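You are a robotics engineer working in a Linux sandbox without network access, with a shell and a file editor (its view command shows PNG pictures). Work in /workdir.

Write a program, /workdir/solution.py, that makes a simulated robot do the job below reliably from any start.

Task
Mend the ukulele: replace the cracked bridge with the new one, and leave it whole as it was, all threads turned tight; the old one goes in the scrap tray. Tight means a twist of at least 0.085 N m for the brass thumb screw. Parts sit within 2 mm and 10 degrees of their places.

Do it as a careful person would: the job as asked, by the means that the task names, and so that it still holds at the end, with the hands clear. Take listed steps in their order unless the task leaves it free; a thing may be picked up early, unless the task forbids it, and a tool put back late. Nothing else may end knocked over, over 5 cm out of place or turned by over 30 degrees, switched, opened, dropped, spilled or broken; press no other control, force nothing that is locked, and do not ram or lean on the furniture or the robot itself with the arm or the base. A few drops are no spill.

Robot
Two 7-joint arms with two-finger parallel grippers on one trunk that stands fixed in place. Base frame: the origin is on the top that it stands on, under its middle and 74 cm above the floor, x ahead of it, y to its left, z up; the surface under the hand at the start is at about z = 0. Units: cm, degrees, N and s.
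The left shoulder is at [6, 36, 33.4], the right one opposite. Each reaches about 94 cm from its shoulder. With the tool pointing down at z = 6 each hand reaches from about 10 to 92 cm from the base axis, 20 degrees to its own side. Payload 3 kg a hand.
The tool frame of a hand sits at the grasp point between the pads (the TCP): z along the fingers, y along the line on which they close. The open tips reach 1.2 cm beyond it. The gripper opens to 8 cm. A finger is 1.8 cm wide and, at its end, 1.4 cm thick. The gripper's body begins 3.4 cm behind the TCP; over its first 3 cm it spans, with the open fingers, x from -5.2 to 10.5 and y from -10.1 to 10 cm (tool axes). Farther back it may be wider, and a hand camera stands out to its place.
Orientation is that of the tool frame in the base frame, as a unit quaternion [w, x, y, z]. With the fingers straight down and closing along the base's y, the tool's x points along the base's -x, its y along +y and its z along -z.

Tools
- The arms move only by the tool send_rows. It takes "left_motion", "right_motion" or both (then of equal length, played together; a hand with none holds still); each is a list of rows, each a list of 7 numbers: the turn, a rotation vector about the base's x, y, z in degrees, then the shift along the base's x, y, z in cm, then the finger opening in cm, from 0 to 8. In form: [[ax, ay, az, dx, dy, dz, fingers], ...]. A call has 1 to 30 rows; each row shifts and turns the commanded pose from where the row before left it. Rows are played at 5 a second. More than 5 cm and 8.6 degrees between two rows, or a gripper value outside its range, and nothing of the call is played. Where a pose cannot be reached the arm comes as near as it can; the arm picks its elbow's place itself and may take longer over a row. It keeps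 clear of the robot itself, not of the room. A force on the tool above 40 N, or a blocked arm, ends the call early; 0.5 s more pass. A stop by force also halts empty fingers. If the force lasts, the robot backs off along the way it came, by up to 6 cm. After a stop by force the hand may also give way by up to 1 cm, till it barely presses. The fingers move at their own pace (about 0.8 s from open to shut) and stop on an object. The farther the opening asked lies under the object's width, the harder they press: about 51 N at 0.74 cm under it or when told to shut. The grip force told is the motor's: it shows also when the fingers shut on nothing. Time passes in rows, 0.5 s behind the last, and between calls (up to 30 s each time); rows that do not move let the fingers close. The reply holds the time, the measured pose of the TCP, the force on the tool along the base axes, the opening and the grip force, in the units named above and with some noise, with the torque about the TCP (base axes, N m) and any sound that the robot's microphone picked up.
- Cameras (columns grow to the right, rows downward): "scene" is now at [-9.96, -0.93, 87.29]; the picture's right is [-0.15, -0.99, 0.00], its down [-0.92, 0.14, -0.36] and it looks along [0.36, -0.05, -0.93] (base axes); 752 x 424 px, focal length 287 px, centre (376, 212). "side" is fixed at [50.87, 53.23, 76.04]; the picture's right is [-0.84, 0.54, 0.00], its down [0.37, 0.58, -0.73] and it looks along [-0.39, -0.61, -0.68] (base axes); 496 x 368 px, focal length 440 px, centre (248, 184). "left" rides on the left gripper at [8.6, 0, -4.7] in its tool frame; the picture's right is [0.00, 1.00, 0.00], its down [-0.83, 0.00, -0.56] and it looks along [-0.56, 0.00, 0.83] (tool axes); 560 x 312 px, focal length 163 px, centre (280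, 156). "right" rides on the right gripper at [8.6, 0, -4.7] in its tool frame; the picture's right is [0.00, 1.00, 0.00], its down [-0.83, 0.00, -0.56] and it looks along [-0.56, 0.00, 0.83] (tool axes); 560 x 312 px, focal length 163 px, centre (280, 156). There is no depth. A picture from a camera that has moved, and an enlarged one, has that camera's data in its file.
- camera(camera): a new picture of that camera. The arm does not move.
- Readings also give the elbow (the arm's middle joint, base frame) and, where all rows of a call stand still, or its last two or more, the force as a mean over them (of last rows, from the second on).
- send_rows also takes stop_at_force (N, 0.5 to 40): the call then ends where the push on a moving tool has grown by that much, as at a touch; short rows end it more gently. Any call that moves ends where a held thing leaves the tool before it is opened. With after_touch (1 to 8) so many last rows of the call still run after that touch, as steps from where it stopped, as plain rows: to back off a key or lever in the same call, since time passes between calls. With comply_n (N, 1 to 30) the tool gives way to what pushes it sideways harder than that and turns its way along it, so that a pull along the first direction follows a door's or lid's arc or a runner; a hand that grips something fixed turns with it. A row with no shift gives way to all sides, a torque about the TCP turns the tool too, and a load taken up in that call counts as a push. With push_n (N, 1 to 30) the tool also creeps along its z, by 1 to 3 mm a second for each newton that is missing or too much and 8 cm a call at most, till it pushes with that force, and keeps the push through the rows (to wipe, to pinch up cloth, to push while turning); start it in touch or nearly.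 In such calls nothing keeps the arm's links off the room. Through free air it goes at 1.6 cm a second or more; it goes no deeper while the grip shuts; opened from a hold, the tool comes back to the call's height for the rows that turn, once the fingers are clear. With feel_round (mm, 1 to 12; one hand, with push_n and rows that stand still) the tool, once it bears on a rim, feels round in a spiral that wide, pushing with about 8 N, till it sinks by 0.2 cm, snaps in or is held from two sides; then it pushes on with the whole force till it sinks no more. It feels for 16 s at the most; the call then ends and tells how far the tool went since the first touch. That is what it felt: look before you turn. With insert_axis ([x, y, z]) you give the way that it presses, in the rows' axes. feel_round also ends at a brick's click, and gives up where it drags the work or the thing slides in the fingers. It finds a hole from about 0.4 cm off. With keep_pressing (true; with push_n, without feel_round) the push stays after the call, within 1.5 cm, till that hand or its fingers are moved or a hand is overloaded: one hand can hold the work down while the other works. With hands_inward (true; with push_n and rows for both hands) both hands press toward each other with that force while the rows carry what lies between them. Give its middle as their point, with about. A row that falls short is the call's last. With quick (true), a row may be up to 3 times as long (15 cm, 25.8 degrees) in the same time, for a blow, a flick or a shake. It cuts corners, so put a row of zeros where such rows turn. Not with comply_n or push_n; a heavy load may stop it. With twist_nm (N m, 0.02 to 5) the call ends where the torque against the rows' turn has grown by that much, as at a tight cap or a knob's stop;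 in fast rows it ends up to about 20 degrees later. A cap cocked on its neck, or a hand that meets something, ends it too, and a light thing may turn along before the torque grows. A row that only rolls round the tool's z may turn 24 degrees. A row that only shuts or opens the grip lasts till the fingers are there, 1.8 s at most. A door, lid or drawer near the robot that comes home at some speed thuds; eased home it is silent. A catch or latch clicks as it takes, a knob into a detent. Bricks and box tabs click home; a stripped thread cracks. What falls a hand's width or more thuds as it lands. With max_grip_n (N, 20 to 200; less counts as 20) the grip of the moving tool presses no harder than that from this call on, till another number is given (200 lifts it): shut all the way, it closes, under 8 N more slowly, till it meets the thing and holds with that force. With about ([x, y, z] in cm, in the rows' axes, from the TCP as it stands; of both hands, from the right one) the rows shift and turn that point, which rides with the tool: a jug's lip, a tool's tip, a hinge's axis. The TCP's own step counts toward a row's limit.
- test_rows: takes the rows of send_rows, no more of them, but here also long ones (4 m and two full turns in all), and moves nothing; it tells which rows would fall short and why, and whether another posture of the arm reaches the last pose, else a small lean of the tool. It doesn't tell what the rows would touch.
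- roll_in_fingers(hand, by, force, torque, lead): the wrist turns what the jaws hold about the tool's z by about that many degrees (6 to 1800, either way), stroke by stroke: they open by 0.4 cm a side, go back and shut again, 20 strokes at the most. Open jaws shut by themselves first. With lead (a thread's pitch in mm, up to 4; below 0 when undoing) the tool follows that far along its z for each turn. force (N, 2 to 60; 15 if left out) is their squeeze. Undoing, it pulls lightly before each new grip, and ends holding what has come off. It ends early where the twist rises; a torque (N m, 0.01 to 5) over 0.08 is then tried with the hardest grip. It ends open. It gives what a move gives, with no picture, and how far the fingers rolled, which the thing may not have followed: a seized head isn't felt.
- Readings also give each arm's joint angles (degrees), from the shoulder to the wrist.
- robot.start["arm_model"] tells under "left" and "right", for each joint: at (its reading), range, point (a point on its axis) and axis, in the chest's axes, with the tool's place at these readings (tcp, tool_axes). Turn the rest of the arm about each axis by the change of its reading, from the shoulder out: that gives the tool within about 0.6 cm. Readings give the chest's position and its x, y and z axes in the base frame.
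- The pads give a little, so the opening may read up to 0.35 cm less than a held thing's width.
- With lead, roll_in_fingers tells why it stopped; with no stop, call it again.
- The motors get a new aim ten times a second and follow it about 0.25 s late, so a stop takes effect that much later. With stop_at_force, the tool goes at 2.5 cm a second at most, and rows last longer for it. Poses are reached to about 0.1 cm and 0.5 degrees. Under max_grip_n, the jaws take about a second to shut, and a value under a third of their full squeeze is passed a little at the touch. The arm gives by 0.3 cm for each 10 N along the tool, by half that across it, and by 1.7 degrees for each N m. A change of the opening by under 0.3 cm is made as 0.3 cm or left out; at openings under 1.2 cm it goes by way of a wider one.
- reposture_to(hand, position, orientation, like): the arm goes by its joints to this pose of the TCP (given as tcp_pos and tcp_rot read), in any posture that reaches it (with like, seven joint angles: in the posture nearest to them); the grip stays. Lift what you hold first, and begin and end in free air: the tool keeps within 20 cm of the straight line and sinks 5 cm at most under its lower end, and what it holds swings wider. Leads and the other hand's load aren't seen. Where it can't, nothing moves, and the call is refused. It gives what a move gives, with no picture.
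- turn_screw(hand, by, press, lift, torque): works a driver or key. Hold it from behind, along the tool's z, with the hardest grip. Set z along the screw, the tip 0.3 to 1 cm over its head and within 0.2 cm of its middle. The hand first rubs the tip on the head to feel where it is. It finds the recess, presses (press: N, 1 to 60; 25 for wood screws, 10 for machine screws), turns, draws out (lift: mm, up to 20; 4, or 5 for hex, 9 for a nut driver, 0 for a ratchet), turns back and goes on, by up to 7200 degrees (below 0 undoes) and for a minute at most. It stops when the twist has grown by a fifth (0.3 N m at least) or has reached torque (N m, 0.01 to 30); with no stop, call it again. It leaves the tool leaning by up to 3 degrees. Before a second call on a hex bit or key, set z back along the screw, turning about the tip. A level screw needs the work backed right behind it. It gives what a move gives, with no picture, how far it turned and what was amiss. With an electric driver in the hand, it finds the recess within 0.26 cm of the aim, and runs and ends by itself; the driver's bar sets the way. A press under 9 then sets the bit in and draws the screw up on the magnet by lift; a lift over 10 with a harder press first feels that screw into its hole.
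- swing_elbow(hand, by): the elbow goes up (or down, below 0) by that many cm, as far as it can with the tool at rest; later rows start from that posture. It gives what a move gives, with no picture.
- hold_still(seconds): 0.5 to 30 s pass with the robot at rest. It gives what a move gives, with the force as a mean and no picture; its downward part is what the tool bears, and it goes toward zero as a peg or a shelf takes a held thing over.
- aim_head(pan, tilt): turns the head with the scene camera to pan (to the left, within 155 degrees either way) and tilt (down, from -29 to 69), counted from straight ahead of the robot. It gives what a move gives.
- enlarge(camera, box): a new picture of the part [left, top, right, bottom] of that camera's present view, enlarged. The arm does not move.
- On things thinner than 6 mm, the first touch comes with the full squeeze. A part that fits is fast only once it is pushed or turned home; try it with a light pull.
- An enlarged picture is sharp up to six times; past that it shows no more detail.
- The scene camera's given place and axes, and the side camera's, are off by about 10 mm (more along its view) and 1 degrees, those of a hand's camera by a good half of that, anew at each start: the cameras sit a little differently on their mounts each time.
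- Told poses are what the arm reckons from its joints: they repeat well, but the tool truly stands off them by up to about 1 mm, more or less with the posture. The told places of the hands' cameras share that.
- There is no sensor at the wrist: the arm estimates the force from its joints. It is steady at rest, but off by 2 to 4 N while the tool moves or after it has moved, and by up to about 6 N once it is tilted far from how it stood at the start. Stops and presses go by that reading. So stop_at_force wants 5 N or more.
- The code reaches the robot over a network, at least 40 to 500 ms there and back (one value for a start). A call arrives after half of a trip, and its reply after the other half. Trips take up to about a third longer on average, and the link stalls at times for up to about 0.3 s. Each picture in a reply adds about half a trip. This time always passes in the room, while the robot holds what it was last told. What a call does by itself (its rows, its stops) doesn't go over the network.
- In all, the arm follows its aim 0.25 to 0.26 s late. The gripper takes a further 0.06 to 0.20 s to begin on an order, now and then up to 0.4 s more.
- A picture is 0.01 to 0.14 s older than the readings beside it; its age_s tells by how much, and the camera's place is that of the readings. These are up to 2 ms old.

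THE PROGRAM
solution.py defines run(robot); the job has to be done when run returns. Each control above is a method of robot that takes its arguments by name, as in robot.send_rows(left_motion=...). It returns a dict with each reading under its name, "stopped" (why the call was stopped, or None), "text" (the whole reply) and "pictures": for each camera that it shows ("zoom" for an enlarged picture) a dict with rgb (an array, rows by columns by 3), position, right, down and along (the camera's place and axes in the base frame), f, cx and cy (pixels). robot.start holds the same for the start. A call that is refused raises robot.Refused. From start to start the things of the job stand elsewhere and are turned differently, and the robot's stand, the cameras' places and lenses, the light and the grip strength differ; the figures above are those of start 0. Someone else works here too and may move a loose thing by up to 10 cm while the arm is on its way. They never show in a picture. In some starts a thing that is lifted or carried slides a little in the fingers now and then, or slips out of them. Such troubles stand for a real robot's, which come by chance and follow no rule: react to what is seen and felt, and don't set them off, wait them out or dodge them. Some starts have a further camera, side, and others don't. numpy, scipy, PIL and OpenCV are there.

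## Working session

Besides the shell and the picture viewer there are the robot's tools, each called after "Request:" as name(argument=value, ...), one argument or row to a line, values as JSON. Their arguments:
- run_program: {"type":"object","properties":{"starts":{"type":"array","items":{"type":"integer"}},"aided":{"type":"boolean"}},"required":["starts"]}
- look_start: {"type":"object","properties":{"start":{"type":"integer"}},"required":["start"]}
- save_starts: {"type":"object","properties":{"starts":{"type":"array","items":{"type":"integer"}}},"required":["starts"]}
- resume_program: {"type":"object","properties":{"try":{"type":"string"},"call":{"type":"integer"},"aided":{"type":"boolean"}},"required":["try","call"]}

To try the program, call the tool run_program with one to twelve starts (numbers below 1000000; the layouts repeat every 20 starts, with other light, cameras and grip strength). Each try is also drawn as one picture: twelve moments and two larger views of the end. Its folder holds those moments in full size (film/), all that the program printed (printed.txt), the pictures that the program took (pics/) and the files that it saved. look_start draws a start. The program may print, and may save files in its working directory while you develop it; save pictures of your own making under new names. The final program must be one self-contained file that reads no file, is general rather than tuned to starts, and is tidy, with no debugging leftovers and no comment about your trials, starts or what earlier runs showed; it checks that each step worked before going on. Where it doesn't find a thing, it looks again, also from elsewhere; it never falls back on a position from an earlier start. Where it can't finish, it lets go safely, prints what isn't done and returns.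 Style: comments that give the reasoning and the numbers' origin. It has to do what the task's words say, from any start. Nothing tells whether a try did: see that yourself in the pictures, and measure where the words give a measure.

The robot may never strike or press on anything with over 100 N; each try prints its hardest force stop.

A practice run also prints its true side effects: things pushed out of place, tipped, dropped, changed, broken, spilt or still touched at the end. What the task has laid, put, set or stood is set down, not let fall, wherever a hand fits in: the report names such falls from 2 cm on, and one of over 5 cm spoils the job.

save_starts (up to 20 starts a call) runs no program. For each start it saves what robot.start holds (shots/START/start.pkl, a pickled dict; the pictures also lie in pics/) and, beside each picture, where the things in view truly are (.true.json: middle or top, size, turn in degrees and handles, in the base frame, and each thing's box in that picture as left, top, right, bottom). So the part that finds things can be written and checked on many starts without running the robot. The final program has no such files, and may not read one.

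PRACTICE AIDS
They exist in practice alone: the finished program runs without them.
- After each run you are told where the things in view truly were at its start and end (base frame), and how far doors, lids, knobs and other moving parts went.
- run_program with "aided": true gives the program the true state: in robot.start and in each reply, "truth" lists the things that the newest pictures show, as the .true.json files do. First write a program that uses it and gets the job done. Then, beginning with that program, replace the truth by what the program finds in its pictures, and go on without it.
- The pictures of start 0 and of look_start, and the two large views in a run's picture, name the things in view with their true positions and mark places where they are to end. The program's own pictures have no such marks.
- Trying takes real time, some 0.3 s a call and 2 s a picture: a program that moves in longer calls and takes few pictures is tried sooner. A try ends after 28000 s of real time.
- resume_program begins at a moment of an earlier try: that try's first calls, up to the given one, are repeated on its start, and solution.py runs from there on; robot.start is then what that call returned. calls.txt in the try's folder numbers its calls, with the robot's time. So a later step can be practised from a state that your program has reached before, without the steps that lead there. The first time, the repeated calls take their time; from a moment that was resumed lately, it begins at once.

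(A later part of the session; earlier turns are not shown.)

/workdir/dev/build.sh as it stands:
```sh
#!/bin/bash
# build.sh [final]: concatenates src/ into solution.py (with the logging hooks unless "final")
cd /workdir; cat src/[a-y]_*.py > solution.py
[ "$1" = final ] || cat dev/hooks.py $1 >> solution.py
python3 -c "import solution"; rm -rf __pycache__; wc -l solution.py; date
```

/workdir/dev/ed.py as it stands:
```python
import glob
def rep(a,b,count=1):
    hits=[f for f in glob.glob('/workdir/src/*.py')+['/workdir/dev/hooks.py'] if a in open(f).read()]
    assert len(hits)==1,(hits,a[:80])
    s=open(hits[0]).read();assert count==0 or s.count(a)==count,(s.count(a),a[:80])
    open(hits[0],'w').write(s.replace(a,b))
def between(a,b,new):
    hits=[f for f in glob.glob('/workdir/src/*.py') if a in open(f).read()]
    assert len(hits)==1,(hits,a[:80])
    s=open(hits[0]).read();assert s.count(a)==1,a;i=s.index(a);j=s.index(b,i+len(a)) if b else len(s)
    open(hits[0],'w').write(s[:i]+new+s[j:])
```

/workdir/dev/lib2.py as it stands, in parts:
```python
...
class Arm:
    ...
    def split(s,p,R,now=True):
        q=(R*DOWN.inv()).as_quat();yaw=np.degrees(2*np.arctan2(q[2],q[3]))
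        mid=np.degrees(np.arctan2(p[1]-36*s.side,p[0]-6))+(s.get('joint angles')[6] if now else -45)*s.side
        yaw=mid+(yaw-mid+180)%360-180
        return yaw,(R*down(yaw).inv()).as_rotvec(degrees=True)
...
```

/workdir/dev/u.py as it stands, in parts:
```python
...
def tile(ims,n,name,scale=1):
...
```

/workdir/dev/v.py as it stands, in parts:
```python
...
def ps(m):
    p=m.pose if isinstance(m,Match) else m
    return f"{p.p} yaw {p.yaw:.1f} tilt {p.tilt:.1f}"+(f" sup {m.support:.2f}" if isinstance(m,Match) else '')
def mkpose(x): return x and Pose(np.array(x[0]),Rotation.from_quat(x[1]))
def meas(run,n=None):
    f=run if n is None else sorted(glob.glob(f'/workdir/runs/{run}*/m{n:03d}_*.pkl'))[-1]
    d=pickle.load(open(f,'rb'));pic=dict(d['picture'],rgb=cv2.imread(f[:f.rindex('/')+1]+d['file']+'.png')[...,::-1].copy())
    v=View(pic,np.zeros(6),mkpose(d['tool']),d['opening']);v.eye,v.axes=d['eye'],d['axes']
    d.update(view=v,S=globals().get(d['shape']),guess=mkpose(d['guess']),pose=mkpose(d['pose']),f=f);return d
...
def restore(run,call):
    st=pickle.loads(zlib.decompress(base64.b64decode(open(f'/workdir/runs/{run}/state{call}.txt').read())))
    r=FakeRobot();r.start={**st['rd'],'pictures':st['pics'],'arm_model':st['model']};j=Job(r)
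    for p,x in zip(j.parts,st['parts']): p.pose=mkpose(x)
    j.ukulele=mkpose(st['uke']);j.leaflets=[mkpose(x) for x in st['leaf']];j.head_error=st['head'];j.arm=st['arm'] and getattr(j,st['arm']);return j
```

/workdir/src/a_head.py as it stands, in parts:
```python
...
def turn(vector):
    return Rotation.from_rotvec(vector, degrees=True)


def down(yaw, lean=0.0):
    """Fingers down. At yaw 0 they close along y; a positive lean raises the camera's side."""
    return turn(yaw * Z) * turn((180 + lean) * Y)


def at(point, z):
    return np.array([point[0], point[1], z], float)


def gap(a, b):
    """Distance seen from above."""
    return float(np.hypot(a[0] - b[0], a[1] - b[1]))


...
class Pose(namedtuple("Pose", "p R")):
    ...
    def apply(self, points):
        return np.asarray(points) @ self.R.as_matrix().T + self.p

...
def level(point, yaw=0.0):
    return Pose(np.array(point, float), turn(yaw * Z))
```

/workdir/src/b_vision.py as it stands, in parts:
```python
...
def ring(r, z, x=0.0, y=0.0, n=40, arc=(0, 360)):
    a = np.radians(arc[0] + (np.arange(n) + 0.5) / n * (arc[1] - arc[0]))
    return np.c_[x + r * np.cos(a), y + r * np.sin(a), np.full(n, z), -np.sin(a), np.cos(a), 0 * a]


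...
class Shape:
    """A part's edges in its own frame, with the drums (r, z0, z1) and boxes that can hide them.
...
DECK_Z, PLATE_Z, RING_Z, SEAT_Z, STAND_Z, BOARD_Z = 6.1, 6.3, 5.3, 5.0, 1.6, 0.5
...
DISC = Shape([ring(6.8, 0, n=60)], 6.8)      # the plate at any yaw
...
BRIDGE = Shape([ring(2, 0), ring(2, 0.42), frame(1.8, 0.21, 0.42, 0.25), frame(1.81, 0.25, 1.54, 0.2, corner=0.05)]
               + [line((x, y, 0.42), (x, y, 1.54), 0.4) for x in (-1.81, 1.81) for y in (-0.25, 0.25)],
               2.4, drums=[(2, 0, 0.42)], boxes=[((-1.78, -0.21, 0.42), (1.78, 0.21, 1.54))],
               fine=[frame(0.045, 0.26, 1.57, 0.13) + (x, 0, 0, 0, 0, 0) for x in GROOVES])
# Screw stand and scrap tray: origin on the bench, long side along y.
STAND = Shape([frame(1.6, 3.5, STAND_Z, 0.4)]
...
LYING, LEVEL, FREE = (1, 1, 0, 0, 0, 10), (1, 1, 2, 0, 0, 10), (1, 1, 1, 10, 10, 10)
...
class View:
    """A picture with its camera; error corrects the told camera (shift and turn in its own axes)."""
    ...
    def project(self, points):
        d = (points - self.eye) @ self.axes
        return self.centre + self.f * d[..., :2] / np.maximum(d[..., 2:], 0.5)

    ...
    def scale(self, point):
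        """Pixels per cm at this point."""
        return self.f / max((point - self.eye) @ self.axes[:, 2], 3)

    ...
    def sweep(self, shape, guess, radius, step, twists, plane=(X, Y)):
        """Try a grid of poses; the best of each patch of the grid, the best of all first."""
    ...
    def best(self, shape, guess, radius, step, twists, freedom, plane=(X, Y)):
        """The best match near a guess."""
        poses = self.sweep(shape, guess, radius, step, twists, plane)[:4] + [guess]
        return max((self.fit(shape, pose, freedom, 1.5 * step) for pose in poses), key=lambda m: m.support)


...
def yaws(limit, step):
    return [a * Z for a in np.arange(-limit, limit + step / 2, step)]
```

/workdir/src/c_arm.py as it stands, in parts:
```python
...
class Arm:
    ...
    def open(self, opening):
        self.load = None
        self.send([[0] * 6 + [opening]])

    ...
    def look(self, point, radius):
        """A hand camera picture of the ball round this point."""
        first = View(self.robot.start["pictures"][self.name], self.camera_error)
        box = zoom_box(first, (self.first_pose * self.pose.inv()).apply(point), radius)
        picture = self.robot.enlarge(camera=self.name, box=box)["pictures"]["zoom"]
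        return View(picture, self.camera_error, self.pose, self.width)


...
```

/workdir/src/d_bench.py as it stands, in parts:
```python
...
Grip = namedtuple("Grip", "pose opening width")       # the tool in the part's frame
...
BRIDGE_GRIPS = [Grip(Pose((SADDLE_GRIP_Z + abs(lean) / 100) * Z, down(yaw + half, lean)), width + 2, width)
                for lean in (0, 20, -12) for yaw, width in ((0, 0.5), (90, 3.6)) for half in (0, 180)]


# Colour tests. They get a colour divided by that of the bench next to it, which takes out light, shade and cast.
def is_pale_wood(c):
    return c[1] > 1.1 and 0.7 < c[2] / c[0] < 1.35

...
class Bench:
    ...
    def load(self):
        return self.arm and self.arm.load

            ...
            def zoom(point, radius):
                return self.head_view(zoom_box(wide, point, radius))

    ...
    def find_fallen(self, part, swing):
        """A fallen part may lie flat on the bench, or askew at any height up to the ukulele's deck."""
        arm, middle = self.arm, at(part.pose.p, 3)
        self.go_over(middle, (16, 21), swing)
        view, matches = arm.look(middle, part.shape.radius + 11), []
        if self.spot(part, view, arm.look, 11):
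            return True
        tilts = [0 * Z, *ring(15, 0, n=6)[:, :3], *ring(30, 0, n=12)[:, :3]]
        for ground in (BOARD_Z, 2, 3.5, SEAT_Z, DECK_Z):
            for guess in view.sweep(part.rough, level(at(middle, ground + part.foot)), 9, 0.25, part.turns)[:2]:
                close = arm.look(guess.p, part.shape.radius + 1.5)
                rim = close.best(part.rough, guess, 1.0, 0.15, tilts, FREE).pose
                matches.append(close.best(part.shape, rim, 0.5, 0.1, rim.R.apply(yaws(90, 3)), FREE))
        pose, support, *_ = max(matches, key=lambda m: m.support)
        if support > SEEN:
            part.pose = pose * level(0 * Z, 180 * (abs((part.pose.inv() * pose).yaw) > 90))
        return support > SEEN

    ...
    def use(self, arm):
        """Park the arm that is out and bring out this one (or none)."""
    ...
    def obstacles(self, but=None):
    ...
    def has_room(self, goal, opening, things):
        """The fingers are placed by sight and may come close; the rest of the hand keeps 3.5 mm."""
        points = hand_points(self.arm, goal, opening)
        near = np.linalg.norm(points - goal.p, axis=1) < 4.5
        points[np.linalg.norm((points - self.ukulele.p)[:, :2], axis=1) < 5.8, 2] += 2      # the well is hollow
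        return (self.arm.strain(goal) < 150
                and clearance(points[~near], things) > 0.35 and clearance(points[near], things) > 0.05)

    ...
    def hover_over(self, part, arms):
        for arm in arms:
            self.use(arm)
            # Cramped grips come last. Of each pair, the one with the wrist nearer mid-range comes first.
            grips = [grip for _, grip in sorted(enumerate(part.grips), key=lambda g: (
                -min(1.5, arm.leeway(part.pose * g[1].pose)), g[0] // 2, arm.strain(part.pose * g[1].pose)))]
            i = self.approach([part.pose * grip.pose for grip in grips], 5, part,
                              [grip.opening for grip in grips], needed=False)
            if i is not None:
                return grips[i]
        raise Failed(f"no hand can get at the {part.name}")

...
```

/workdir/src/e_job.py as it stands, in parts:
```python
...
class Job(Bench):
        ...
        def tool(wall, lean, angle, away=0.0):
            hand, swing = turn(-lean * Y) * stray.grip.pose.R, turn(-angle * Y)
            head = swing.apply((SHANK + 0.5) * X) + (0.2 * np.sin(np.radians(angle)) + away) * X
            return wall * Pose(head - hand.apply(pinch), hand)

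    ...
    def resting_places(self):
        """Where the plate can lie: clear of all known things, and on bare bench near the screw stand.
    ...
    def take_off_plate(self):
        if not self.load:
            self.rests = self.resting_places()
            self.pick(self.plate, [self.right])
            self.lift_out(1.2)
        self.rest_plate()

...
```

Request:
run_program(
  starts=[120,121,123,124,126,129,131,132,113,114],
  aided=true,
)

```text
start 120: the program ran to its end; ended at 713 s after 295 calls; force stops 0; side effects: rz worn was dropped, not set down; picture: runs/035_start120/film.png
truly, at the start (base frame, cm): new bridge middle [32.1, 17.3, 0.8], turned -45.0 degrees; cover plate middle [22.0, -2.0, 6.6], turned -90.0 degrees; brass thumb screw middle [22.0, 5.3, 6.2], turned -90.0 degrees; brass thumb screw middle [22.0, -9.3, 6.2], turned -90.0 degrees; cracked bridge middle [22.0, -2.0, 5.8], turned -90.0 degrees; scrap tray top [14.0, -25.5, 0.4], turned 90.0 degrees; resonator leaflet middle [50.5, -17.6, 13.3], turned -95.0 degrees; polish bottle middle [27.5, -53.5, 4.1], turned -90.0 degrees; resonator ukulele middle [22.0, -17.7, 3.9], turned -90.0 degrees
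truly, at the end (base frame, cm): new bridge middle [32.1, 17.3, 0.8], turned -45.0 degrees; cover plate middle [6.0, 17.4, 1.1], turned -155.0 degrees; brass thumb screw middle [15.9, 18.6, 1.6], turned 102.0 degrees; brass thumb screw middle [16.0, 14.5, 1.6], turned 110.0 degrees; cracked bridge middle [20.4, -6.0, 5.3], turned -83.0 degrees; scrap tray top [14.0, -25.5, 0.4], turned 90.0 degrees
Could not put the cracked bridge in the scrap tray: the cracked bridge has slipped out of the fingers
Could not put the cracked bridge in the scrap tray: no hand can get at the cracked bridge
Could not put the cracked bridge in the scrap tray: no hand can get at the cracked bridge
Could not put the cracked bridge in the scrap tray: no hand can get at the cracked bridge
Not done: put the cracked bridge in the scrap tray; seat the new bridge; put the cover plate on

start 121: the program ran to its end; ended at 605 s after 260 calls; force stops 0; side effects: none; picture: runs/035_start121/film.png
truly, at the start (base frame, cm): new bridge middle [42.0, 22.9, 0.8], turned -127.0 degrees; cover plate middle [32.0, -2.0, 6.6], turned -90.0 degrees; brass thumb screw middle [32.0, 5.3, 6.2], turned -90.0 degrees; brass thumb screw middle [32.0, -9.3, 6.2], turned -90.0 degrees; cracked bridge middle [32.0, -2.0, 5.8], turned -90.0 degrees; scrap tray top [24.0, -25.5, 0.4], turned 90.0 degrees; resonator leaflet middle [60.8, -18.1, 13.3], turned -88.0 degrees; polish bottle middle [37.5, -53.5, 4.1], turned -90.0 degrees; black screw coil middle [42.5, 39.0, 0.6], turned -90.0 degrees; scrap tray middle [24.0, -25.5, 1.1], turned -90.0 degrees; resonator ukulele middle [32.0, -17.7, 3.9], turned -90.0 degrees; oil vial middle [31.0, -54.5, 3.0], turned -90.0 degrees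; pickup leaflet middle [62.9, 50.0, 13.3], turned -90.0 degrees; duster middle [53.9, -64.3, 2.5], its own corners [[55.1, -54.6, 0.1], [50.9, -63.3, 0.1], [53.8, -70.9, 0.1], [52.7, -60.4, 4.2]], 16% lying open; open nickel cover middle [43.0, 50.0, 0.9], turned -90.0 degrees; blue wax tin middle [32.5, -62.0, 1.5], turned -90.0 degrees
truly, at the end (base frame, cm): new bridge middle [42.0, 22.9, 0.8], turned -127.0 degrees; cover plate middle [20.4, 29.1, 1.1], turned -155.0 degrees; brass thumb screw middle [26.0, 18.5, 1.6], turned 75.0 degrees; brass thumb screw middle [26.0, 14.5, 1.6], turned 119.0 degrees; cracked bridge middle [32.8, -6.3, 5.3], turned -89.0 degrees; scrap tray top [24.0, -25.5, 0.4], turned 90.0 degrees
Could not take off the cover plate: the cover plate has slipped out of the fingers
Could not put the cracked bridge in the scrap tray: the cracked bridge has slipped out of the fingers
Could not put the cracked bridge in the scrap tray: no hand can get at the cracked bridge
Could not put the cracked bridge in the scrap tray: no hand can get at the cracked bridge
Could not put the cracked bridge in the scrap tray: no hand can get at the cracked bridge
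Not done: put the cracked bridge in the scrap tray; seat the new bridge; put the cover plate on

start 123: the program ran to its end; ended at 667 s after 307 calls; force stops 0; side effects: none; picture: runs/035_start123/film.png
truly, at the start (base frame, cm): new bridge middle [27.7, 20.9, 0.8], turned 159.0 degrees; cover plate middle [22.0, 3.0, 6.6], turned -90.0 degrees; brass thumb screw middle [22.0, 10.3, 6.2], turned -90.0 degrees; brass thumb screw middle [22.0, -4.3, 6.2], turned -90.0 degrees; scrap tray top [14.0, -20.5, 0.4], turned 90.0 degrees; resonator leaflet middle [46.0, 6.8, 13.3], turned -95.0 degrees; pickup leaflet middle [52.9, 55.0, 13.3], turned -90.0 degrees; black screw coil middle [32.5, 44.0, 0.6], turned -90.0 degrees; resonator ukulele middle [22.0, -12.7, 3.9], turned -90.0 degrees
truly, at the end (base frame, cm): new bridge middle [22.1, 2.9, 5.8], turned -89.0 degrees; cover plate middle [22.0, 2.9, 6.6], turned -89.0 degrees; brass thumb screw middle [16.0, 23.6, 1.6], turned 106.0 degrees; brass thumb screw middle [15.9, 19.5, 1.6], turned 106.0 degrees; cracked bridge middle [13.0, -18.3, 1.2], turned -57.0 degrees; scrap tray top [14.0, -20.5, 0.4], turned 90.0 degrees
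Could not put the cracked bridge in the scrap tray: the cracked bridge has slipped out of the fingers
Could not seat the new bridge: the new bridge has slipped out of the fingers
Could not put the cover plate on: the cover plate has slipped out of the fingers

start 124: the program ran to its end; ended at 714 s after 308 calls; force stops 0; side effects: none; picture: runs/035_start124/film.png
truly, at the start (base frame, cm): new bridge middle [33.8, 16.3, 0.8], turned -15.0 degrees; cover plate middle [32.0, -2.0, 6.6], turned -90.0 degrees; brass thumb screw middle [32.0, 5.3, 6.2], turned -90.0 degrees; brass thumb screw middle [32.0, -9.3, 6.2], turned -90.0 degrees; cracked bridge middle [32.0, -2.0, 5.8], turned -90.0 degrees; scrap tray top [24.0, -25.5, 0.4], turned 90.0 degrees; resonator leaflet middle [53.8, -2.1, 13.3], turned -88.0 degrees; resonator ukulele middle [32.0, -17.7, 3.9], turned -90.0 degrees; scrap tray middle [24.0, -25.5, 1.1], turned -90.0 degrees; polish bottle middle [37.5, -53.5, 4.1], turned -90.0 degrees; black screw coil middle [42.5, 39.0, 0.6], turned -90.0 degrees; oil vial middle [31.0, -54.5, 3.0], turned -90.0 degrees; pickup leaflet middle [62.9, 50.0, 13.3], turned -90.0 degrees
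truly, at the end (base frame, cm): new bridge middle [32.9, 2.7, 6.3], turned 66.0 degrees; cover plate middle [21.0, 29.4, 1.1], turned -155.0 degrees; brass thumb screw middle [26.0, 18.6, 1.6], turned 104.0 degrees; brass thumb screw middle [26.1, 14.6, 1.6], turned 105.0 degrees; cracked bridge middle [23.1, -25.5, 1.2], turned -59.0 degrees; scrap tray top [24.0, -25.5, 0.4], turned 90.0 degrees
Could not take off the cover plate: the cover plate has slipped out of the fingers
Could not seat the new bridge: the new bridge has slipped out of the fingers
Could not seat the new bridge: no hand can get at the new bridge
Could not seat the new bridge: no hand can get at the new bridge
Could not seat the new bridge: no hand can get at the new bridge
Not done: seat the new bridge; put the cover plate on

start 126: the program ran to its end; ended at 611 s after 257 calls; force stops 0; side effects: none; picture: runs/035_start126/film.png
truly, at the start (base frame, cm): new bridge middle [24.1, 21.8, 0.8], turned 51.0 degrees; cover plate middle [22.0, -2.0, 6.6], turned -90.0 degrees; brass thumb screw middle [22.0, 5.3, 6.2], turned -90.0 degrees; brass thumb screw middle [22.0, -9.3, 6.2], turned -90.0 degrees; scrap tray top [14.0, -25.5, 0.4], turned 90.0 degrees; resonator leaflet middle [47.6, -20.6, 13.3], turned -104.0 degrees; pickup leaflet middle [52.9, 50.0, 13.3], turned -90.0 degrees; resonator ukulele middle [22.0, -17.7, 3.9], turned -90.0 degrees
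truly, at the end (base frame, cm): new bridge middle [24.1, 21.8, 0.8], turned 51.0 degrees; cover plate middle [34.0, 28.4, 1.1], turned 155.0 degrees; brass thumb screw middle [16.0, 18.5, 1.6], turned 105.0 degrees; brass thumb screw middle [16.0, 14.6, 1.6], turned 85.0 degrees; cracked bridge middle [19.7, -8.2, 6.9], turned -53.0 degrees; scrap tray top [14.0, -25.5, 0.4], turned 90.0 degrees
Could not take off the cover plate: the cover plate has slipped out of the fingers
Could not take off the cover plate: there is no room to lay the cover plate down
Could not put the cracked bridge in the scrap tray: the cracked bridge has slipped out of the fingers
Could not put the cracked bridge in the scrap tray: no hand can get at the cracked bridge
Could not put the cracked bridge in the scrap tray: no hand can get at the cracked bridge
Could not put the cracked bridge in the scrap tray: no hand can get at the cracked bridge
Not done: put the cracked bridge in the scrap tray; seat the new bridge; put the cover plate on

start 129: the program ran to its end; ended at 1049 s after 1835 calls; force stops 0; side effects: none; picture: runs/035_start129/film.png
truly, at the start (base frame, cm): new bridge middle [29.3, 23.1, 0.8], turned -155.0 degrees; cover plate middle [27.0, -2.0, 6.6], turned -90.0 degrees; brass thumb screw middle [27.0, 5.3, 6.2], turned -90.0 degrees; brass thumb screw middle [27.0, -9.3, 6.2], turned -90.0 degrees; cracked bridge middle [27.0, -2.0, 5.8], turned -90.0 degrees; scrap tray top [19.0, -25.5, 0.4], turned 90.0 degrees; resonator leaflet middle [54.8, 0.1, 13.3], turned -83.0 degrees; polish bottle middle [32.5, -53.5, 4.1], turned -90.0 degrees; duster middle [48.9, -64.3, 2.5], its own corners [[50.1, -54.6, 0.1], [45.9, -63.3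, 0.1], [48.8, -70.9, 0.1], [47.7, -60.4, 4.2]], 16% lying open; pickup leaflet middle [57.9, 50.0, 13.3], turned -90.0 degrees
truly, at the end (base frame, cm): new bridge middle [29.3, 23.1, 0.8], turned -155.0 degrees; cover plate middle [11.6, 16.9, 1.1], turned -156.0 degrees; brass thumb screw middle [21.0, 18.5, 1.6], turned 104.0 degrees; brass thumb screw middle [21.0, 14.6, 1.6], turned 178.0 degrees; cracked bridge middle [27.1, -2.0, 5.8], turned -90.0 degrees; scrap tray top [19.0, -25.5, 0.4], turned 90.0 degrees
Could not take off the cover plate: the cover plate has slipped out of the fingers
Could not take off the cover plate: the right hand cannot get to [  8. -12.   2.]
Could not take off the cover plate: the right hand cannot get to [  8. -12.   2.]
Could not take off the cover plate: the right hand cannot get to [  8. -12.   2.]
Not done: take off the cover plate; put the cracked bridge in the scrap tray; seat the new bridge; put the cover plate on

start 131: the program ran to its end; ended at 745 s after 325 calls; force stops 0; side effects: none; picture: runs/035_start131/film.png
truly, at the start (base frame, cm): new bridge middle [42.0, 17.2, 0.8], turned 131.0 degrees; cover plate middle [27.0, 3.0, 6.6], turned -90.0 degrees; brass thumb screw middle [27.0, 10.3, 6.2], turned -90.0 degrees; brass thumb screw middle [27.0, -4.3, 6.2], turned -90.0 degrees; cracked bridge middle [27.0, 3.0, 5.8], turned -90.0 degrees; scrap tray top [19.0, -20.5, 0.4], turned 90.0 degrees; resonator leaflet middle [48.3, -10.5, 13.3], turned -92.0 degrees; black screw coil middle [37.5, 44.0, 0.6], turned -90.0 degrees; pickup leaflet middle [57.8, 55.0, 13.3], turned -90.0 degrees
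truly, at the end (base frame, cm): new bridge middle [27.0, 3.1, 5.8], turned 91.0 degrees; cover plate middle [27.0, 3.0, 6.6], turned -90.0 degrees; brass thumb screw middle [21.0, 23.6, 1.6], turned 159.0 degrees; brass thumb screw middle [21.0, 19.6, 1.6], turned -164.0 degrees; cracked bridge middle [17.9, -20.2, 1.2], turned -71.0 degrees; scrap tray top [19.0, -20.4, 0.4], turned 90.0 degrees
Could not take off the cover plate: the cover plate has slipped out of the fingers
Could not put the cracked bridge in the scrap tray: the cracked bridge has slipped out of the fingers
Could not put the cover plate on: the cover plate has slipped out of the fingers

start 132: the program ran to its end; ended at 583 s after 241 calls; force stops 0; side effects: none; picture: runs/035_start132/film.png
truly, at the start (base frame, cm): new bridge middle [33.4, 22.4, 0.8], turned -15.0 degrees; cover plate middle [27.0, 3.0, 6.6], turned -90.0 degrees; brass thumb screw middle [27.0, 10.3, 6.2], turned -90.0 degrees; brass thumb screw middle [27.0, -4.3, 6.2], turned -90.0 degrees; cracked bridge middle [27.0, 3.0, 5.8], turned -90.0 degrees; scrap tray top [19.0, -20.5, 0.4], turned 90.0 degrees; resonator leaflet middle [51.2, -3.3, 13.3], turned -89.0 degrees; pickup leaflet middle [57.9, 55.0, 13.3], turned -90.0 degrees; black screw coil middle [37.5, 44.0, 0.6], turned -90.0 degrees; open nickel cover middle [38.0, 55.0, 0.9], turned -90.0 degrees
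truly, at the end (base frame, cm): new bridge middle [33.4, 22.4, 0.8], turned -15.0 degrees; cover plate middle [11.0, 19.5, 1.1], turned -155.0 degrees; brass thumb screw middle [21.0, 23.6, 1.6], turned 102.0 degrees; brass thumb screw middle [20.9, 19.6, 1.6], turned 106.0 degrees; cracked bridge middle [19.9, -21.0, 1.2], turned -71.0 degrees; scrap tray top [19.0, -20.5, 0.4], turned 90.0 degrees
Could not take off the cover plate: the cover plate has slipped out of the fingers
Could not put the cracked bridge in the scrap tray: the cracked bridge has slipped out of the fingers
Could not put the cracked bridge in the scrap tray: no hand can get at the cracked bridge
Could not put the cracked bridge in the scrap tray: no hand can get at the cracked bridge
Could not put the cracked bridge in the scrap tray: no hand can get at the cracked bridge
Not done: put the cracked bridge in the scrap tray; seat the new bridge; put the cover plate on

start 113: the program ran to its end; ended at 551 s after 263 calls; force stops 0; side effects: rz worn was dropped, not set down; picture: runs/035_start113/film.png
truly, at the start (base frame, cm): new bridge middle [35.4, 21.1, 0.8], turned 86.0 degrees; cover plate middle [27.0, 3.0, 6.6], turned -90.0 degrees; brass thumb screw middle [27.0, 10.3, 6.2], turned -90.0 degrees; brass thumb screw middle [27.0, -4.3, 6.2], turned -90.0 degrees; cracked bridge middle [27.0, 3.0, 5.8], turned -90.0 degrees; scrap tray top [19.0, -20.5, 0.4], turned 90.0 degrees; resonator leaflet middle [52.1, -3.3, 13.3], turned -98.0 degrees; pickup leaflet middle [57.9, 55.0, 13.3], turned -90.0 degrees; black screw coil middle [37.5, 44.0, 0.6], turned -90.0 degrees; resonator ukulele middle [27.0, -12.7, 3.9], turned -90.0 degrees; polish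 bottle middle [32.5, -48.5, 4.1], turned -90.0 degrees; scrap tray middle [19.0, -20.5, 1.1], turned -90.0 degrees
truly, at the end (base frame, cm): new bridge middle [35.4, 21.1, 0.8], turned 86.0 degrees; cover plate middle [37.6, 33.7, 1.1], turned -156.0 degrees; brass thumb screw middle [21.1, 23.6, 1.6], turned -174.0 degrees; brass thumb screw middle [21.0, 19.6, 1.6], turned -165.0 degrees; cracked bridge middle [17.8, -21.6, 1.2], turned -73.0 degrees; scrap tray top [19.0, -20.5, 0.4], turned 90.0 degrees
Could not take off the cover plate: the cover plate has slipped out of the fingers
Could not put the cracked bridge in the scrap tray: the cracked bridge has slipped out of the fingers
Could not put the cracked bridge in the scrap tray: no hand can get at the cracked bridge
Could not put the cracked bridge in the scrap tray: no hand can get at the cracked bridge
Could not put the cracked bridge in the scrap tray: no hand can get at the cracked bridge
Not done: put the cracked bridge in the scrap tray; seat the new bridge; put the cover plate on

start 114: the program ran to its end; ended at 574 s after 280 calls; force stops 0; side effects: none; picture: runs/035_start114/film.png
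truly, at the start (base frame, cm): new bridge middle [23.4, 12.9, 0.8], turned 97.0 degrees; cover plate middle [22.0, -2.0, 6.6], turned -90.0 degrees; brass thumb screw middle [22.0, 5.3, 6.2], turned -90.0 degrees; brass thumb screw middle [22.0, -9.3, 6.2], turned -90.0 degrees; cracked bridge middle [22.0, -2.0, 5.8], turned -90.0 degrees; scrap tray top [14.0, -25.5, 0.4], turned 90.0 degrees; resonator leaflet middle [46.6, -6.6, 13.3], turned -102.0 degrees; pickup leaflet middle [52.9, 50.0, 13.3], turned -90.0 degrees; black screw coil middle [32.5, 39.0, 0.6], turned -90.0 degrees
truly, at the end (base frame, cm): new bridge middle [23.4, 12.9, 0.8], turned 97.0 degrees; cover plate middle [31.0, 23.4, 1.1], turned -155.0 degrees; brass thumb screw middle [16.1, 18.5, 1.6], turned 123.0 degrees; brass thumb screw middle [16.1, 14.6, 1.6], turned 33.0 degrees; cracked bridge middle [15.5, -17.3, 1.4], turned -62.0 degrees; scrap tray top [14.0, -25.5, 0.4], turned 90.0 degrees
Could not take off the cover plate: the cover plate has slipped out of the fingers
Could not put the cracked bridge in the scrap tray: the cracked bridge has slipped out of the fingers
Could not put the cracked bridge in the scrap tray: no hand can get at the cracked bridge
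Could not put the cracked bridge in the scrap tray: no hand can get at the cracked bridge
Could not put the cracked bridge in the scrap tray: no hand can get at the cracked bridge
Not done: put the cracked bridge in the scrap tray; seat the new bridge; put the cover plate on
```

```bash
cd /workdir && dev/build.sh >/dev/null; for r in 120 121 124 126 114 132 113; do echo "== $r"; grep -E "SIMDROP (put the cr|seat)" runs/035_start$r/log.txt;  sed -n '/SIMDROP \(put the cr\|seat\)/,$p' runs/035_start$r/log.txt | grep -m1 -B1 -A4 "find_fallen" | sed -E 's/array//g; s/ +/ /g' | cut -c1-190; done
```

```text
== 120
547#189 SIMDROP put the cracked bridge in the scrap tray 5 [18.8  -9.58 12.97]
560#213 m100_BRIDGE r 0.5 free [ 22.51 -14.61 3.88] y1.7 t10.0 s0.39
560#213 find_fallen (np.False_, '[18.9 -9.67 11.12] y29.9 t8.5')
584#215 approach (0, 'left', ([18.91, -9.68, 18.96]), ([-9., -0., -0., -0.]), [67, 1, 8, 142, 0, 38, 65])
584#217 m101_BRIDGE r 1.0 ly [ 25.13 -15.15 0. ] y0.5 t0.0 s0.34
584#218 m102_BRIDGE r 1.0 ly [22.54 -4.87 0. ] y133.9 t0.0 s0.23 ([20.4, -6.0, 5.3], -83.0, 24)
584#219 m103_BRIDGE r 1.0 ly [ 24.97 -16.92 0. ] y0.5 t0.0 s0.22
== 121
574#232 SIMDROP put the cracked bridge in the scrap tray 3 [ 28.52 -10.92  12.98]
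585#256 m107_BRIDGE r 0.5 free [ 31.48 -16.1 8.34] y-1.2 t33.9 s0.41
585#256 find_fallen (np.True_, '[32.75 -6.01 4.52] y2.2 t23.4')
585#256 approach (None, 'left', ([ 28.64, -10.93, 18.91]), ([-109., -0., 0., 0.]), [73, 7, -9, 133, 2, 40, -47])
585#256 XXXX Failed('no hand can get at the cracked bridge') ['scrap_old_bridge', 'pick', 'hover_over']
585#256 == pick cracked bridge cpu124
585#256 approach (None, 'left', ([ 28.64, -10.93, 18.91]), ([-109., -0., 0., 0.]), [73, 7, -9, 133, 2, 40, -47])
== 124
598#241 SIMDROP seat the new bridge 14 [32.   -0.75 13.81]
609#265 m112_BRIDGE r 0.5 free [33.04 3.27 5.81] y-20.3 t43.9 s0.88 ([32.9, 2.7, 6.3], 66.0, 44)
609#265 find_fallen (np.True_, '[33.04 3.27 5.81] y159.7 t43.9')
609#265 approach (None, 'right', ([32. , -0.71, 18.96]), ([98., -0., 0., 0.]), [45, -5, 9, 148, 1, 37, -46])
636#272 approach (10, 'left', ([32.84, 1.9 , 12.23]), ([-110., 32., -5., -0.]), [53, 15, 6, 132, -25, 62, -33])
636#273 m113_BRIDGE r 1.5 free [33.04 3.2 5.68] y160.2 t44.1 s0.75 ([32.9, 2.7, 6.3], 66.0, 44)
650#279 approach (None, 'right', ([31.95, -2.75, 44.21]), ([52., -0., -0., -0.]), [50, -25, 1, 128, 0, 77, 0])
== 126
578#229 SIMDROP put the cracked bridge in the scrap tray 5 [18.58 -9.36 12.99]
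590#253 m110_BRIDGE r 0.5 free [ 21.82 -19.36 5.69] y0.6 t28.1 s0.30
590#253 find_fallen (np.True_, '[ 22.37 -14.46 6.08] y2.1 t33.4')
590#253 approach (None, 'left', ([18.7 , -9.64, 18.95]), ([-120., 0., 0., -0.]), [72, 0, 3, 142, 0, 38, -45])
590#253 XXXX Failed('no hand can get at the cracked bridge') ['scrap_old_bridge', 'pick', 'hover_over']
590#253 == pick cracked bridge cpu134
590#253 approach (None, 'left', ([18.7 , -9.64, 18.95]), ([-120., 0., 0., -0.]), [72, 0, 3, 142, 0, 38, -45])
== 114
532#233 SIMDROP put the cracked bridge in the scrap tray 13 [ 13.13 -21.41  13.01]
544#257 m131_BRIDGE r 0.5 free [ 14.12 -20.39 11.3 ] y-88.1 t18.3 s0.42
544#257 find_fallen (np.False_, '[ 13.48 -21.98 11.29] y76.3 t22.8')
544#258 short: hort: row 12, 13, 14, 15 (row 12: the arm would meet the other arm; short by 0.0 cm and 6.0 degrees; no clear posture reaches th
556#260 approach (1, 'left', ([ 13.51, -22.03, 19.03]), ([-50., 0., -0., 0.]), [93, 17, -11, 119, 4, 45, 29])
556#262 m132_BRIDGE r 1.0 ly [ 24.45 -12.46 0. ] y0.4 t0.0 s0.20
556#263 m133_BRIDGE r 1.0 ly [ 21.88 -12.49 0. ] y48.9 t0.0 s0.15
== 132
551#213 SIMDROP put the cracked bridge in the scrap tray 11 [ 18.43 -20.54  12.53]
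562#237 m105_BRIDGE r 0.5 free [ 17.37 -17.88 6.36] y-87.1 t21.5 s0.40
562#237 find_fallen (np.True_, '[ 19.95 -21.05 0.43] y18.5 t0.4')
562#237 approach (None, 'left', ([ 18.58, -20.65, 18.93]), ([-123., -0., 0., -0.]), [84, 16, -6, 120, 3, 44, -47])
562#237 XXXX Failed('no hand can get at the cracked bridge') ['scrap_old_bridge', 'pick', 'hover_over']
562#237 == pick cracked bridge cpu129
562#237 approach (None, 'left', ([ 18.58, -20.65, 18.93]), ([-123., -0., 0., -0.]), [84, 16, -6, 120, 3, 44, -47])
== 113
520#221 SIMDROP put the cracked bridge in the scrap tray 11 [ 18.07 -20.17  12.4 ]
530#232 m084_BRIDGE r 1.0 ly [ 17.7 -21.76 0. ] y16.7 t0.0 s0.66 ([17.8, -21.6, 1.2], -73.0, 0)
530#232 find_fallen (True, '[ 17.7 -21.76 0. ] y16.7 t0.0')
530#233 short: hort: row 21, 22, 23 (row 21: the arm would meet the robot's body; short by 1.9 cm and 0.0 degrees; no clear posture reaches the
530#234 short: hort: row 22, 23, 24, 25 (row 22: the arm would meet the robot's body; short by 2.3 cm and 0.0 degrees; no clear posture reaches
530#235 short: hort: row 11, 12, 13 (row 11: the arm would meet the robot's body; short by 1.2 cm and 0.0 degrees; no clear posture reaches the
536#239 short: hort: row 15, 16, 17 (row 15: the arm would meet the robot's body; short by 1.9 cm and 0.0 degrees; no clear posture reaches the
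```

```bash
cd /workdir && ls runs/035_start126/pics | tail -4; ls runs/035_start126/pics | wc -l; tail -32 runs/035_start126/calls.txt | cut -c1-120 | head -12; cat runs/035_start126/pics/$(ls runs/035_start126/pics | grep json | tail -1) | head -c 600; sed -n 1,30p dev/u.py | cut -c1-200
```

```text
293_zoom.json
293_zoom.png
294_zoom.json
294_zoom.png
162
226 568.5 s send_rows
227 570.2 s send_rows
228 576.5 s test_rows
229 578.5 s send_rows
230 580.0 s send_rows
231 581.4 s send_rows
232 581.6 s test_rows
233 584.3 s send_rows
234 584.5 s enlarge
235 585.9 s send_rows
236 586.1 s test_rows
237 589.6 s send_rows
{"position": [22.92, -2.19, 23.85], "right": [0.869, -0.4948, -0.0027], "down": [-0.4087, -0.7208, 0.56], "along": [-0.279, -0.4856, -0.8285], "f": 975.7, "cx": -71.0, "cy": 48.0, "age_s": 0.036}import pickle,json,glob,numpy as np,cv2
from PIL import Image
def load(path):
    d=json.load(open(path.replace('.png','.json')))
    p={k:(np.array(v) if isinstance(v,list) else v) for k,v in d.items()}
    p['rgb']=np.array(Image.open(path).convert('RGB'))
    return p
def start(s): return pickle.load(open(f'/workdir/shots/{s}/start.pkl','rb'))
def proj(p,P):
    d=np.asarray(P,float)-p['position']
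    z=d@p['along']
    return np.stack([p['cx']+p['f']*(d@p['right'])/z,p['cy']+p['f']*(d@p['down'])/z],-1)
def back(p,uv,z):
    uv=np.asarray(uv,float)
    d=p['along']+((uv[...,0:1]-p['cx'])*p['right']+(uv[...,1:2]-p['cy'])*p['down'])/p['f']
    return p['position']+d*((z-p['position'][2])/d[...,2:3])
def top(p,x0,x1,y0,y1,z,s,grid=0):
    X,Y=np.meshgrid(np.arange(x1,x0,-1/s),np.arange(y1,y0,-1/s),indexing='ij')
    uv=proj(p,np.stack([X,Y,X*0+z],-1)).astype(np.float32)-.5
    im=cv2.remap(p['rgb'],uv[...,0],uv[...,1],cv2.INTER_LINEAR)
    if grid:
        for x in np.arange(np.ceil(x0/grid)*grid,x1,grid):
            r=int((x1-x)*s); im[min(r,len(im)-1),::4]=(0,255,255); cv2.putText(im,f'{x:g}',(2,r-2),0,.35,(255,255,0))
        for y in np.arange(np.ceil(y0/grid)*grid,y1,grid):
            c=int((y1-y)*s); im[::4,min(c,im.shape[1]-1)]=(0,255,255); cv2.putText(im,f'{y:g}',(c+2,10),0,.35,(255,255,0))
    return im
def tile(ims,n,name,scale=1):
    ims=[np.array(Image.open(i).convert('RGB')) if isinstance(i,str) else i for i in ims]
    ims=[np.dstack([i]*3) if i.ndim==2 else i for i in ims]
    if scale!=1: ims=[cv2.resize(i,None,fx=scale,fy=scale,interpolation=cv2.INTER_AREA) for i in ims]
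```

```bash
cd /workdir/dev && cat > t21.py <<'EOF'
from v import *
import re
E=[]
for run in sorted(glob.glob('/workdir/runs/035*')):
    L=open(run+'/log.txt').read().split('\n');js=[(f,json.load(open(f))) for f in sorted(glob.glob(run+'/pics/*zoom.json'))];name=None
    for i,l in enumerate(L):
        if '== find' in l: name=l.split('== find ')[1].split(' cpu')[0]
        if 'find_fallen' in l:
            n=int(re.findall(r' m(\d+)_',L[i-1])[0]);d=meas(run.split('/')[-1],n);v=d['view']
            c=[(j['f'],f) for f,j in js if np.linalg.norm(np.array(j['position'])-v.picture['position'])<.1 and np.dot(j['right'],v.picture['right'])>.9999]
            if not c: continue
            w=View(load(min(c)[1].replace('.json','.png')),np.zeros(6),v.tool,v.opening);w.eye,w.axes=v.eye,v.axes
            T=[t for t in d['truth'] if name in t['name'] and 'centre' in t]
            E.append((run[-3:],name,w,T and (T[0]['centre'],T[0].get('yaw'),T[0].get('tilt'))))
pickle.dump([(a,b,(w.picture,w.eye,w.axes,(w.tool.p,w.tool.R.as_quat()),w.opening),t) for a,b,w,t in E],open('fallen.pkl','wb'))
for e in E: print(e[0],e[1],round(e[2].f),e[3])
tile([e[2].rgb for e in E if 'bridge' in e[1]][:12],3,'t',.9)
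EOF
python3 t21.py
```

```text
113 cover plate 242 ([9.7, 19.7, 1.1], -156.0, 0)
113 cracked bridge 270 ([17.8, -21.6, 1.2], -73.0, 0)
114 cover plate 327 ([9.1, 13.8, 2.0], -130.0, 10)
114 cracked bridge 266 ([15.5, -17.3, 1.4], -62.0, 0)
114 cracked bridge 266 ([15.5, -17.3, 1.4], -62.0, 0)
120 cracked bridge 813 ([20.4, -6.0, 5.3], -83.0, 24)
120 cracked bridge 270 ([20.4, -6.0, 5.3], -83.0, 24)
120 cracked bridge 270 ([20.4, -6.0, 5.3], -83.0, 24)
121 cover plate 243 ([15.4, 16.1, 1.1], -155.0, 0)
121 cracked bridge 267 ([32.8, -6.3, 5.3], -89.0, 24)
123 new bridge 267 ([22.1, 2.9, 5.8], -87.0, 0)
124 cover plate 236 ([17.5, 14.8, 1.1], -144.0, 0)
124 new bridge 260 ([32.9, 2.7, 6.3], 66.0, 44)
126 cover plate 238 ([5.9, 16.5, 1.1], -155.0, 0)
126 cracked bridge 262 ([19.7, -8.2, 6.9], -53.0, 0)
129 cover plate 239 ([11.6, 16.8, 1.1], -156.0, 0)
131 cover plate 240 ([11.7, 19.6, 1.1], -154.0, 0)
132 cracked bridge 266 ([19.9, -21.0, 1.2], -71.0, 0)
```

View /workdir/pics/t.png

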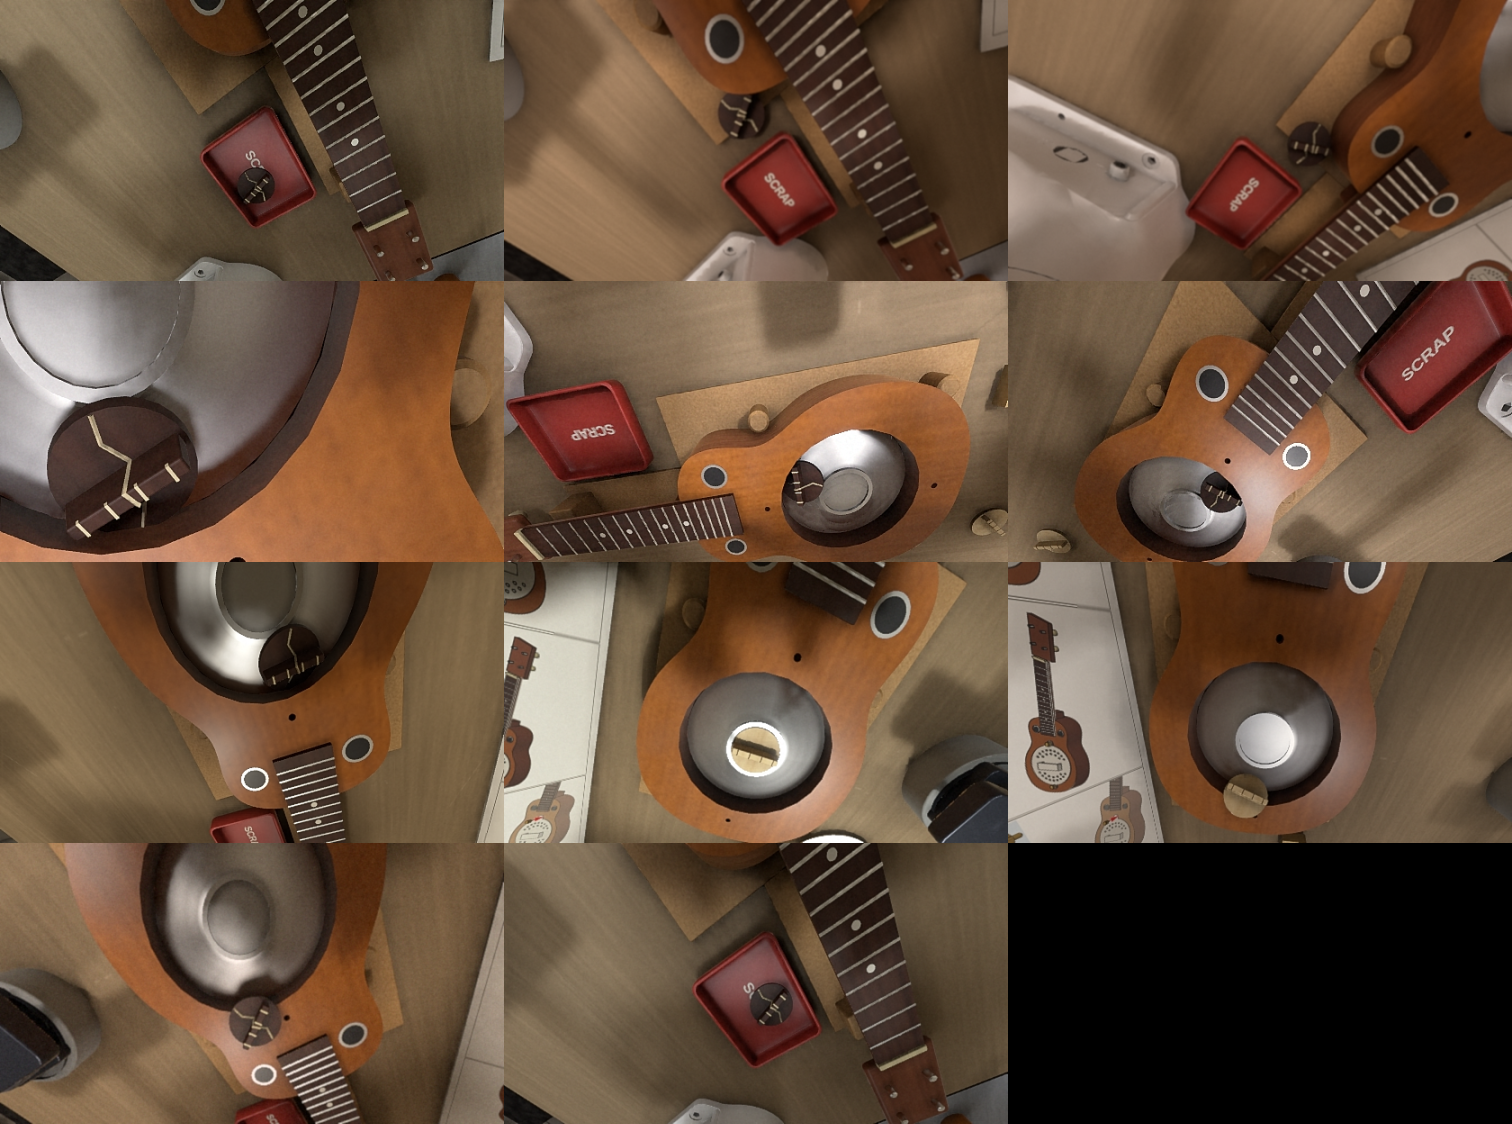

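```bash
cd /workdir/dev && cat > t22.py <<'EOF'
from v import *
BD=Shape([ring(2,.42)],2)
for a,name,(pic,eye,axes,tool,op),t in pickle.load(open('fallen.pkl','rb')):
    if 'bridge' not in name or pic['f']>500: continue
    w=View(pic,np.zeros(6),mkpose(tool),op);w.eye,w.axes=eye,axes;mid=w.tool.p;px=w.project(np.array(t[0])-.5*Z);out=[]
    for S,turns in((BRIDGE,yaws(90,15)),(BD,[0*Z]),(BD,[0*Z,*ring(25,0,n=6)[:,:3]])):
        r=[]
        for g in (BOARD_Z,2,3.5,SEAT_Z,DECK_Z):
            G=[]
            for p in w.sweep(S,level(at(mid,g)),9,.25,turns):
                if all(gap(p.p,q.p)>1 for q in G): G.append(p)
            k=[i for i,p in enumerate(G) if np.linalg.norm(w.project(p.p+.3*Z)-px)<1.0*w.scale(p.p)];r.append(k[0] if k else '-')
        out.append(r)
    print(a,name[:3],t[0][2],*out)
EOF
python3 t22.py
```

```text
113 cra 1.2 [0, 0, 7, 8, 14] [0, 0, 0, 0, 0] [0, 0, 0, 0, 0]
114 cra 1.4 [6, 18, 16, '-', 23] [0, 0, 0, 4, 4] [1, 0, 0, 0, 5]
114 cra 1.4 [0, 0, 7, 6, 9] [0, 0, 0, 1, 1] [0, 0, 0, 0, 4]
120 cra 5.3 [2, 2, 3, 4, 14] [3, 2, 0, 2, 2] ['-', 2, 1, 1, 3]
120 cra 5.3 [5, 3, 6, 6, 9] [0, 0, 0, 0, 1] [0, 0, 0, 1, 1]
121 cra 5.3 [4, 4, 0, 2, 3] ['-', 0, 0, 0, 0] [10, 0, 0, 0, 0]
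123 new 5.8 [0, 0, 0, 0, 0] [1, 1, 0, 0, 0] [0, 0, 0, 0, 0]
124 new 6.3 [0, 0, 0, 0, 0] ['-', 1, 1, '-', 1] ['-', 3, 2, 0, 0]
126 cra 6.9 [11, 8, 7, 4, 3] ['-', '-', 3, 0, 0] ['-', '-', 3, 0, 0]
132 cra 1.2 [1, 0, 3, 7, 9] [0, 0, 0, 0, 0] [0, 0, 0, 0, 0]
```

```bash
cd /workdir/dev && cat > e1.py <<'EOF'
from ed import *
rep('''# Screw stand and scrap tray:''','''BRIDGE_DISC = Shape([ring(2, 0.42)], 2)       # the bridge at any yaw; its saddle alone would match the frets
# Screw stand and scrap tray:''')
between('''        tilts = [0 * Z, *ring(15''','''        pose, support, *_ = max(matches''','''        disc = DISC if part is self.plate else BRIDGE_DISC
        tilts = [0 * Z, *ring(20, 0, n=6)[:, :3], *ring(38, 0, n=10)[:, :3]]
        twists = [(turn(tilt) * turn(yaw)).as_rotvec(degrees=True) for tilt in tilts for yaw in part.turns]
        for ground in (BOARD_Z, 2, 3.5, SEAT_Z, DECK_Z):
            first, *others = view.sweep(disc, level(at(middle, ground + part.foot)), 9, 0.25, tilts[:7]) or [part.pose]
            for guess in (first, *islice((other for other in others if gap(other.p, first.p) > 1), 1)):
                close = arm.look(guess.p, part.shape.radius + 1.5)
                rough = close.best(part.rough, level(guess.p), 1.0, 0.15, twists, FREE).pose
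                matches.append(close.best(part.shape, rough, 0.5, 0.1, rough.R.apply(yaws(90, 3)), FREE))
''')
rep('''                for lean in (0, 20, -12) for yaw, width in ((0, 0.5), (90, 3.6)) for half in (0, 180)]
''','''                for lean in (0, 20, -12) for yaw, width in ((0, 0.5), (90, 3.6)) for half in (0, 180)]
# A bridge that has slid down the cone leaves little room: the barely open pads take the saddle's top with their edge.
NARROW_GRIPS = [Grip(Pose(1.6 * Z, down(yaw + half, lean)) * level((x, 0, -0.4)), width + 0.7, width)
                for x, yaw, width in ((0, 0, 0.5), (0, 90, 3.6), (0.7, 90, 3.6), (-0.7, 90, 3.6))
                for lean in (0, 15, -15, 30, -30) for half in (0, 180)]
''')
rep('''        for arm in arms:
            self.use(arm)
            # Cramped''','''        choice = part.grips + (NARROW_GRIPS if part.lost_at and part.shape is BRIDGE else [])
        for arm in arms:
            self.use(arm)
            # Cramped''')
rep('''sorted(enumerate(part.grips), key''','''sorted(enumerate(choice), key''')
rep('''            self.rests = self.resting_places()
''','''            self.rests = self.rests or self.resting_places()
''')
EOF
python3 e1.py && cat > t20.py <<'EOF'
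from v import *
import re
for r,n in (('121',None),('124',None),('120',None),('126',None)):
    run='035_start'+r;call=sorted(int(re.findall(r'state(\d+)',f)[0]) for f in glob.glob(f'/workdir/runs/{run}/state*'))[-1]
    j=restore(run,call);part=j.new if r=='124' else j.old
    if r=='126': part.pose=level((19.7,-8.2,6.1),37)
    print(r,ps(part.pose),ps(j.ukulele))
    for j.arm in (j.left,j.right):
        th=j.obstacles(but=part)
        print('  ',j.arm.name,[i for i,g in enumerate(BRIDGE_GRIPS) if j.has_room(part.pose*g.pose,g.opening,th)],[i for i,g in enumerate(NARROW_GRIPS) if j.has_room(part.pose*g.pose,g.opening,th)])
j.arm=j.left;u=j.ukulele;th=j.obstacles(but=j.old)
for az in (0,90,180,270):
  out=[]
  for yaw in range(0,180,15):
    pose=u*level((0,0,0),az)*Pose(np.array([3.98,0,4.52-6.3]),turn(23.4*Y))*level(0*Z,yaw)
    out.append(sum(j.has_room(pose*g.pose,g.opening,th) for g in BRIDGE_GRIPS+NARROW_GRIPS))
  print(az,list(map(int,out)))
EOF
python3 t20.py
```

```text
121 [32.755 -6.005  4.517] yaw 2.2 tilt 23.4 [31.994 -2.054  6.3  ] yaw 0.4 tilt 0.0
   left [] []
   right [] []
124 [33.04   3.203  5.675] yaw 160.2 tilt 44.1 [31.894 -2.012  6.3  ] yaw 0.5 tilt 0.0
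   left [] [10, 14, 20, 22, 24, 34, 38]
   right [] [22, 27, 33]
120 [21.761 -5.801  0.   ] yaw 5.4 tilt 0.0 [21.945 -1.901  6.3  ] yaw 0.4 tilt 0.0
   left [] []
   right [] []
126 [19.7 -8.2  6.1] yaw 37.0 tilt 0.0 [21.86  -1.889  6.3  ] yaw 0.4 tilt 0.0
   left [1, 2, 3, 5, 6, 7, 9, 10, 11] [1, 3, 5, 7, 9, 10, 11, 12, 13, 14, 15, 16, 17, 18, 19, 20, 21, 22, 23, 24, 25, 26, 27, 28, 29, 30, 31, 32, 33, 34, 35, 36, 37, 38, 39]
   right [0, 1, 2, 4, 5, 6, 8, 9, 10] [0, 1, 2, 3, 4, 5, 6, 7, 8, 9, 10, 12, 14, 16, 18, 20, 22, 24, 26, 28, 30, 32, 34, 36, 38]
0 [9, 2, 0, 0, 0, 0, 4, 0, 0, 0, 0, 2]
90 [5, 3, 0, 0, 0, 0, 3, 0, 0, 0, 0, 1]
180 [10, 3, 0, 0, 0, 0, 6, 0, 0, 0, 0, 3]
270 [3, 0, 0, 0, 0, 0, 2, 0, 0, 0, 0, 0]
```

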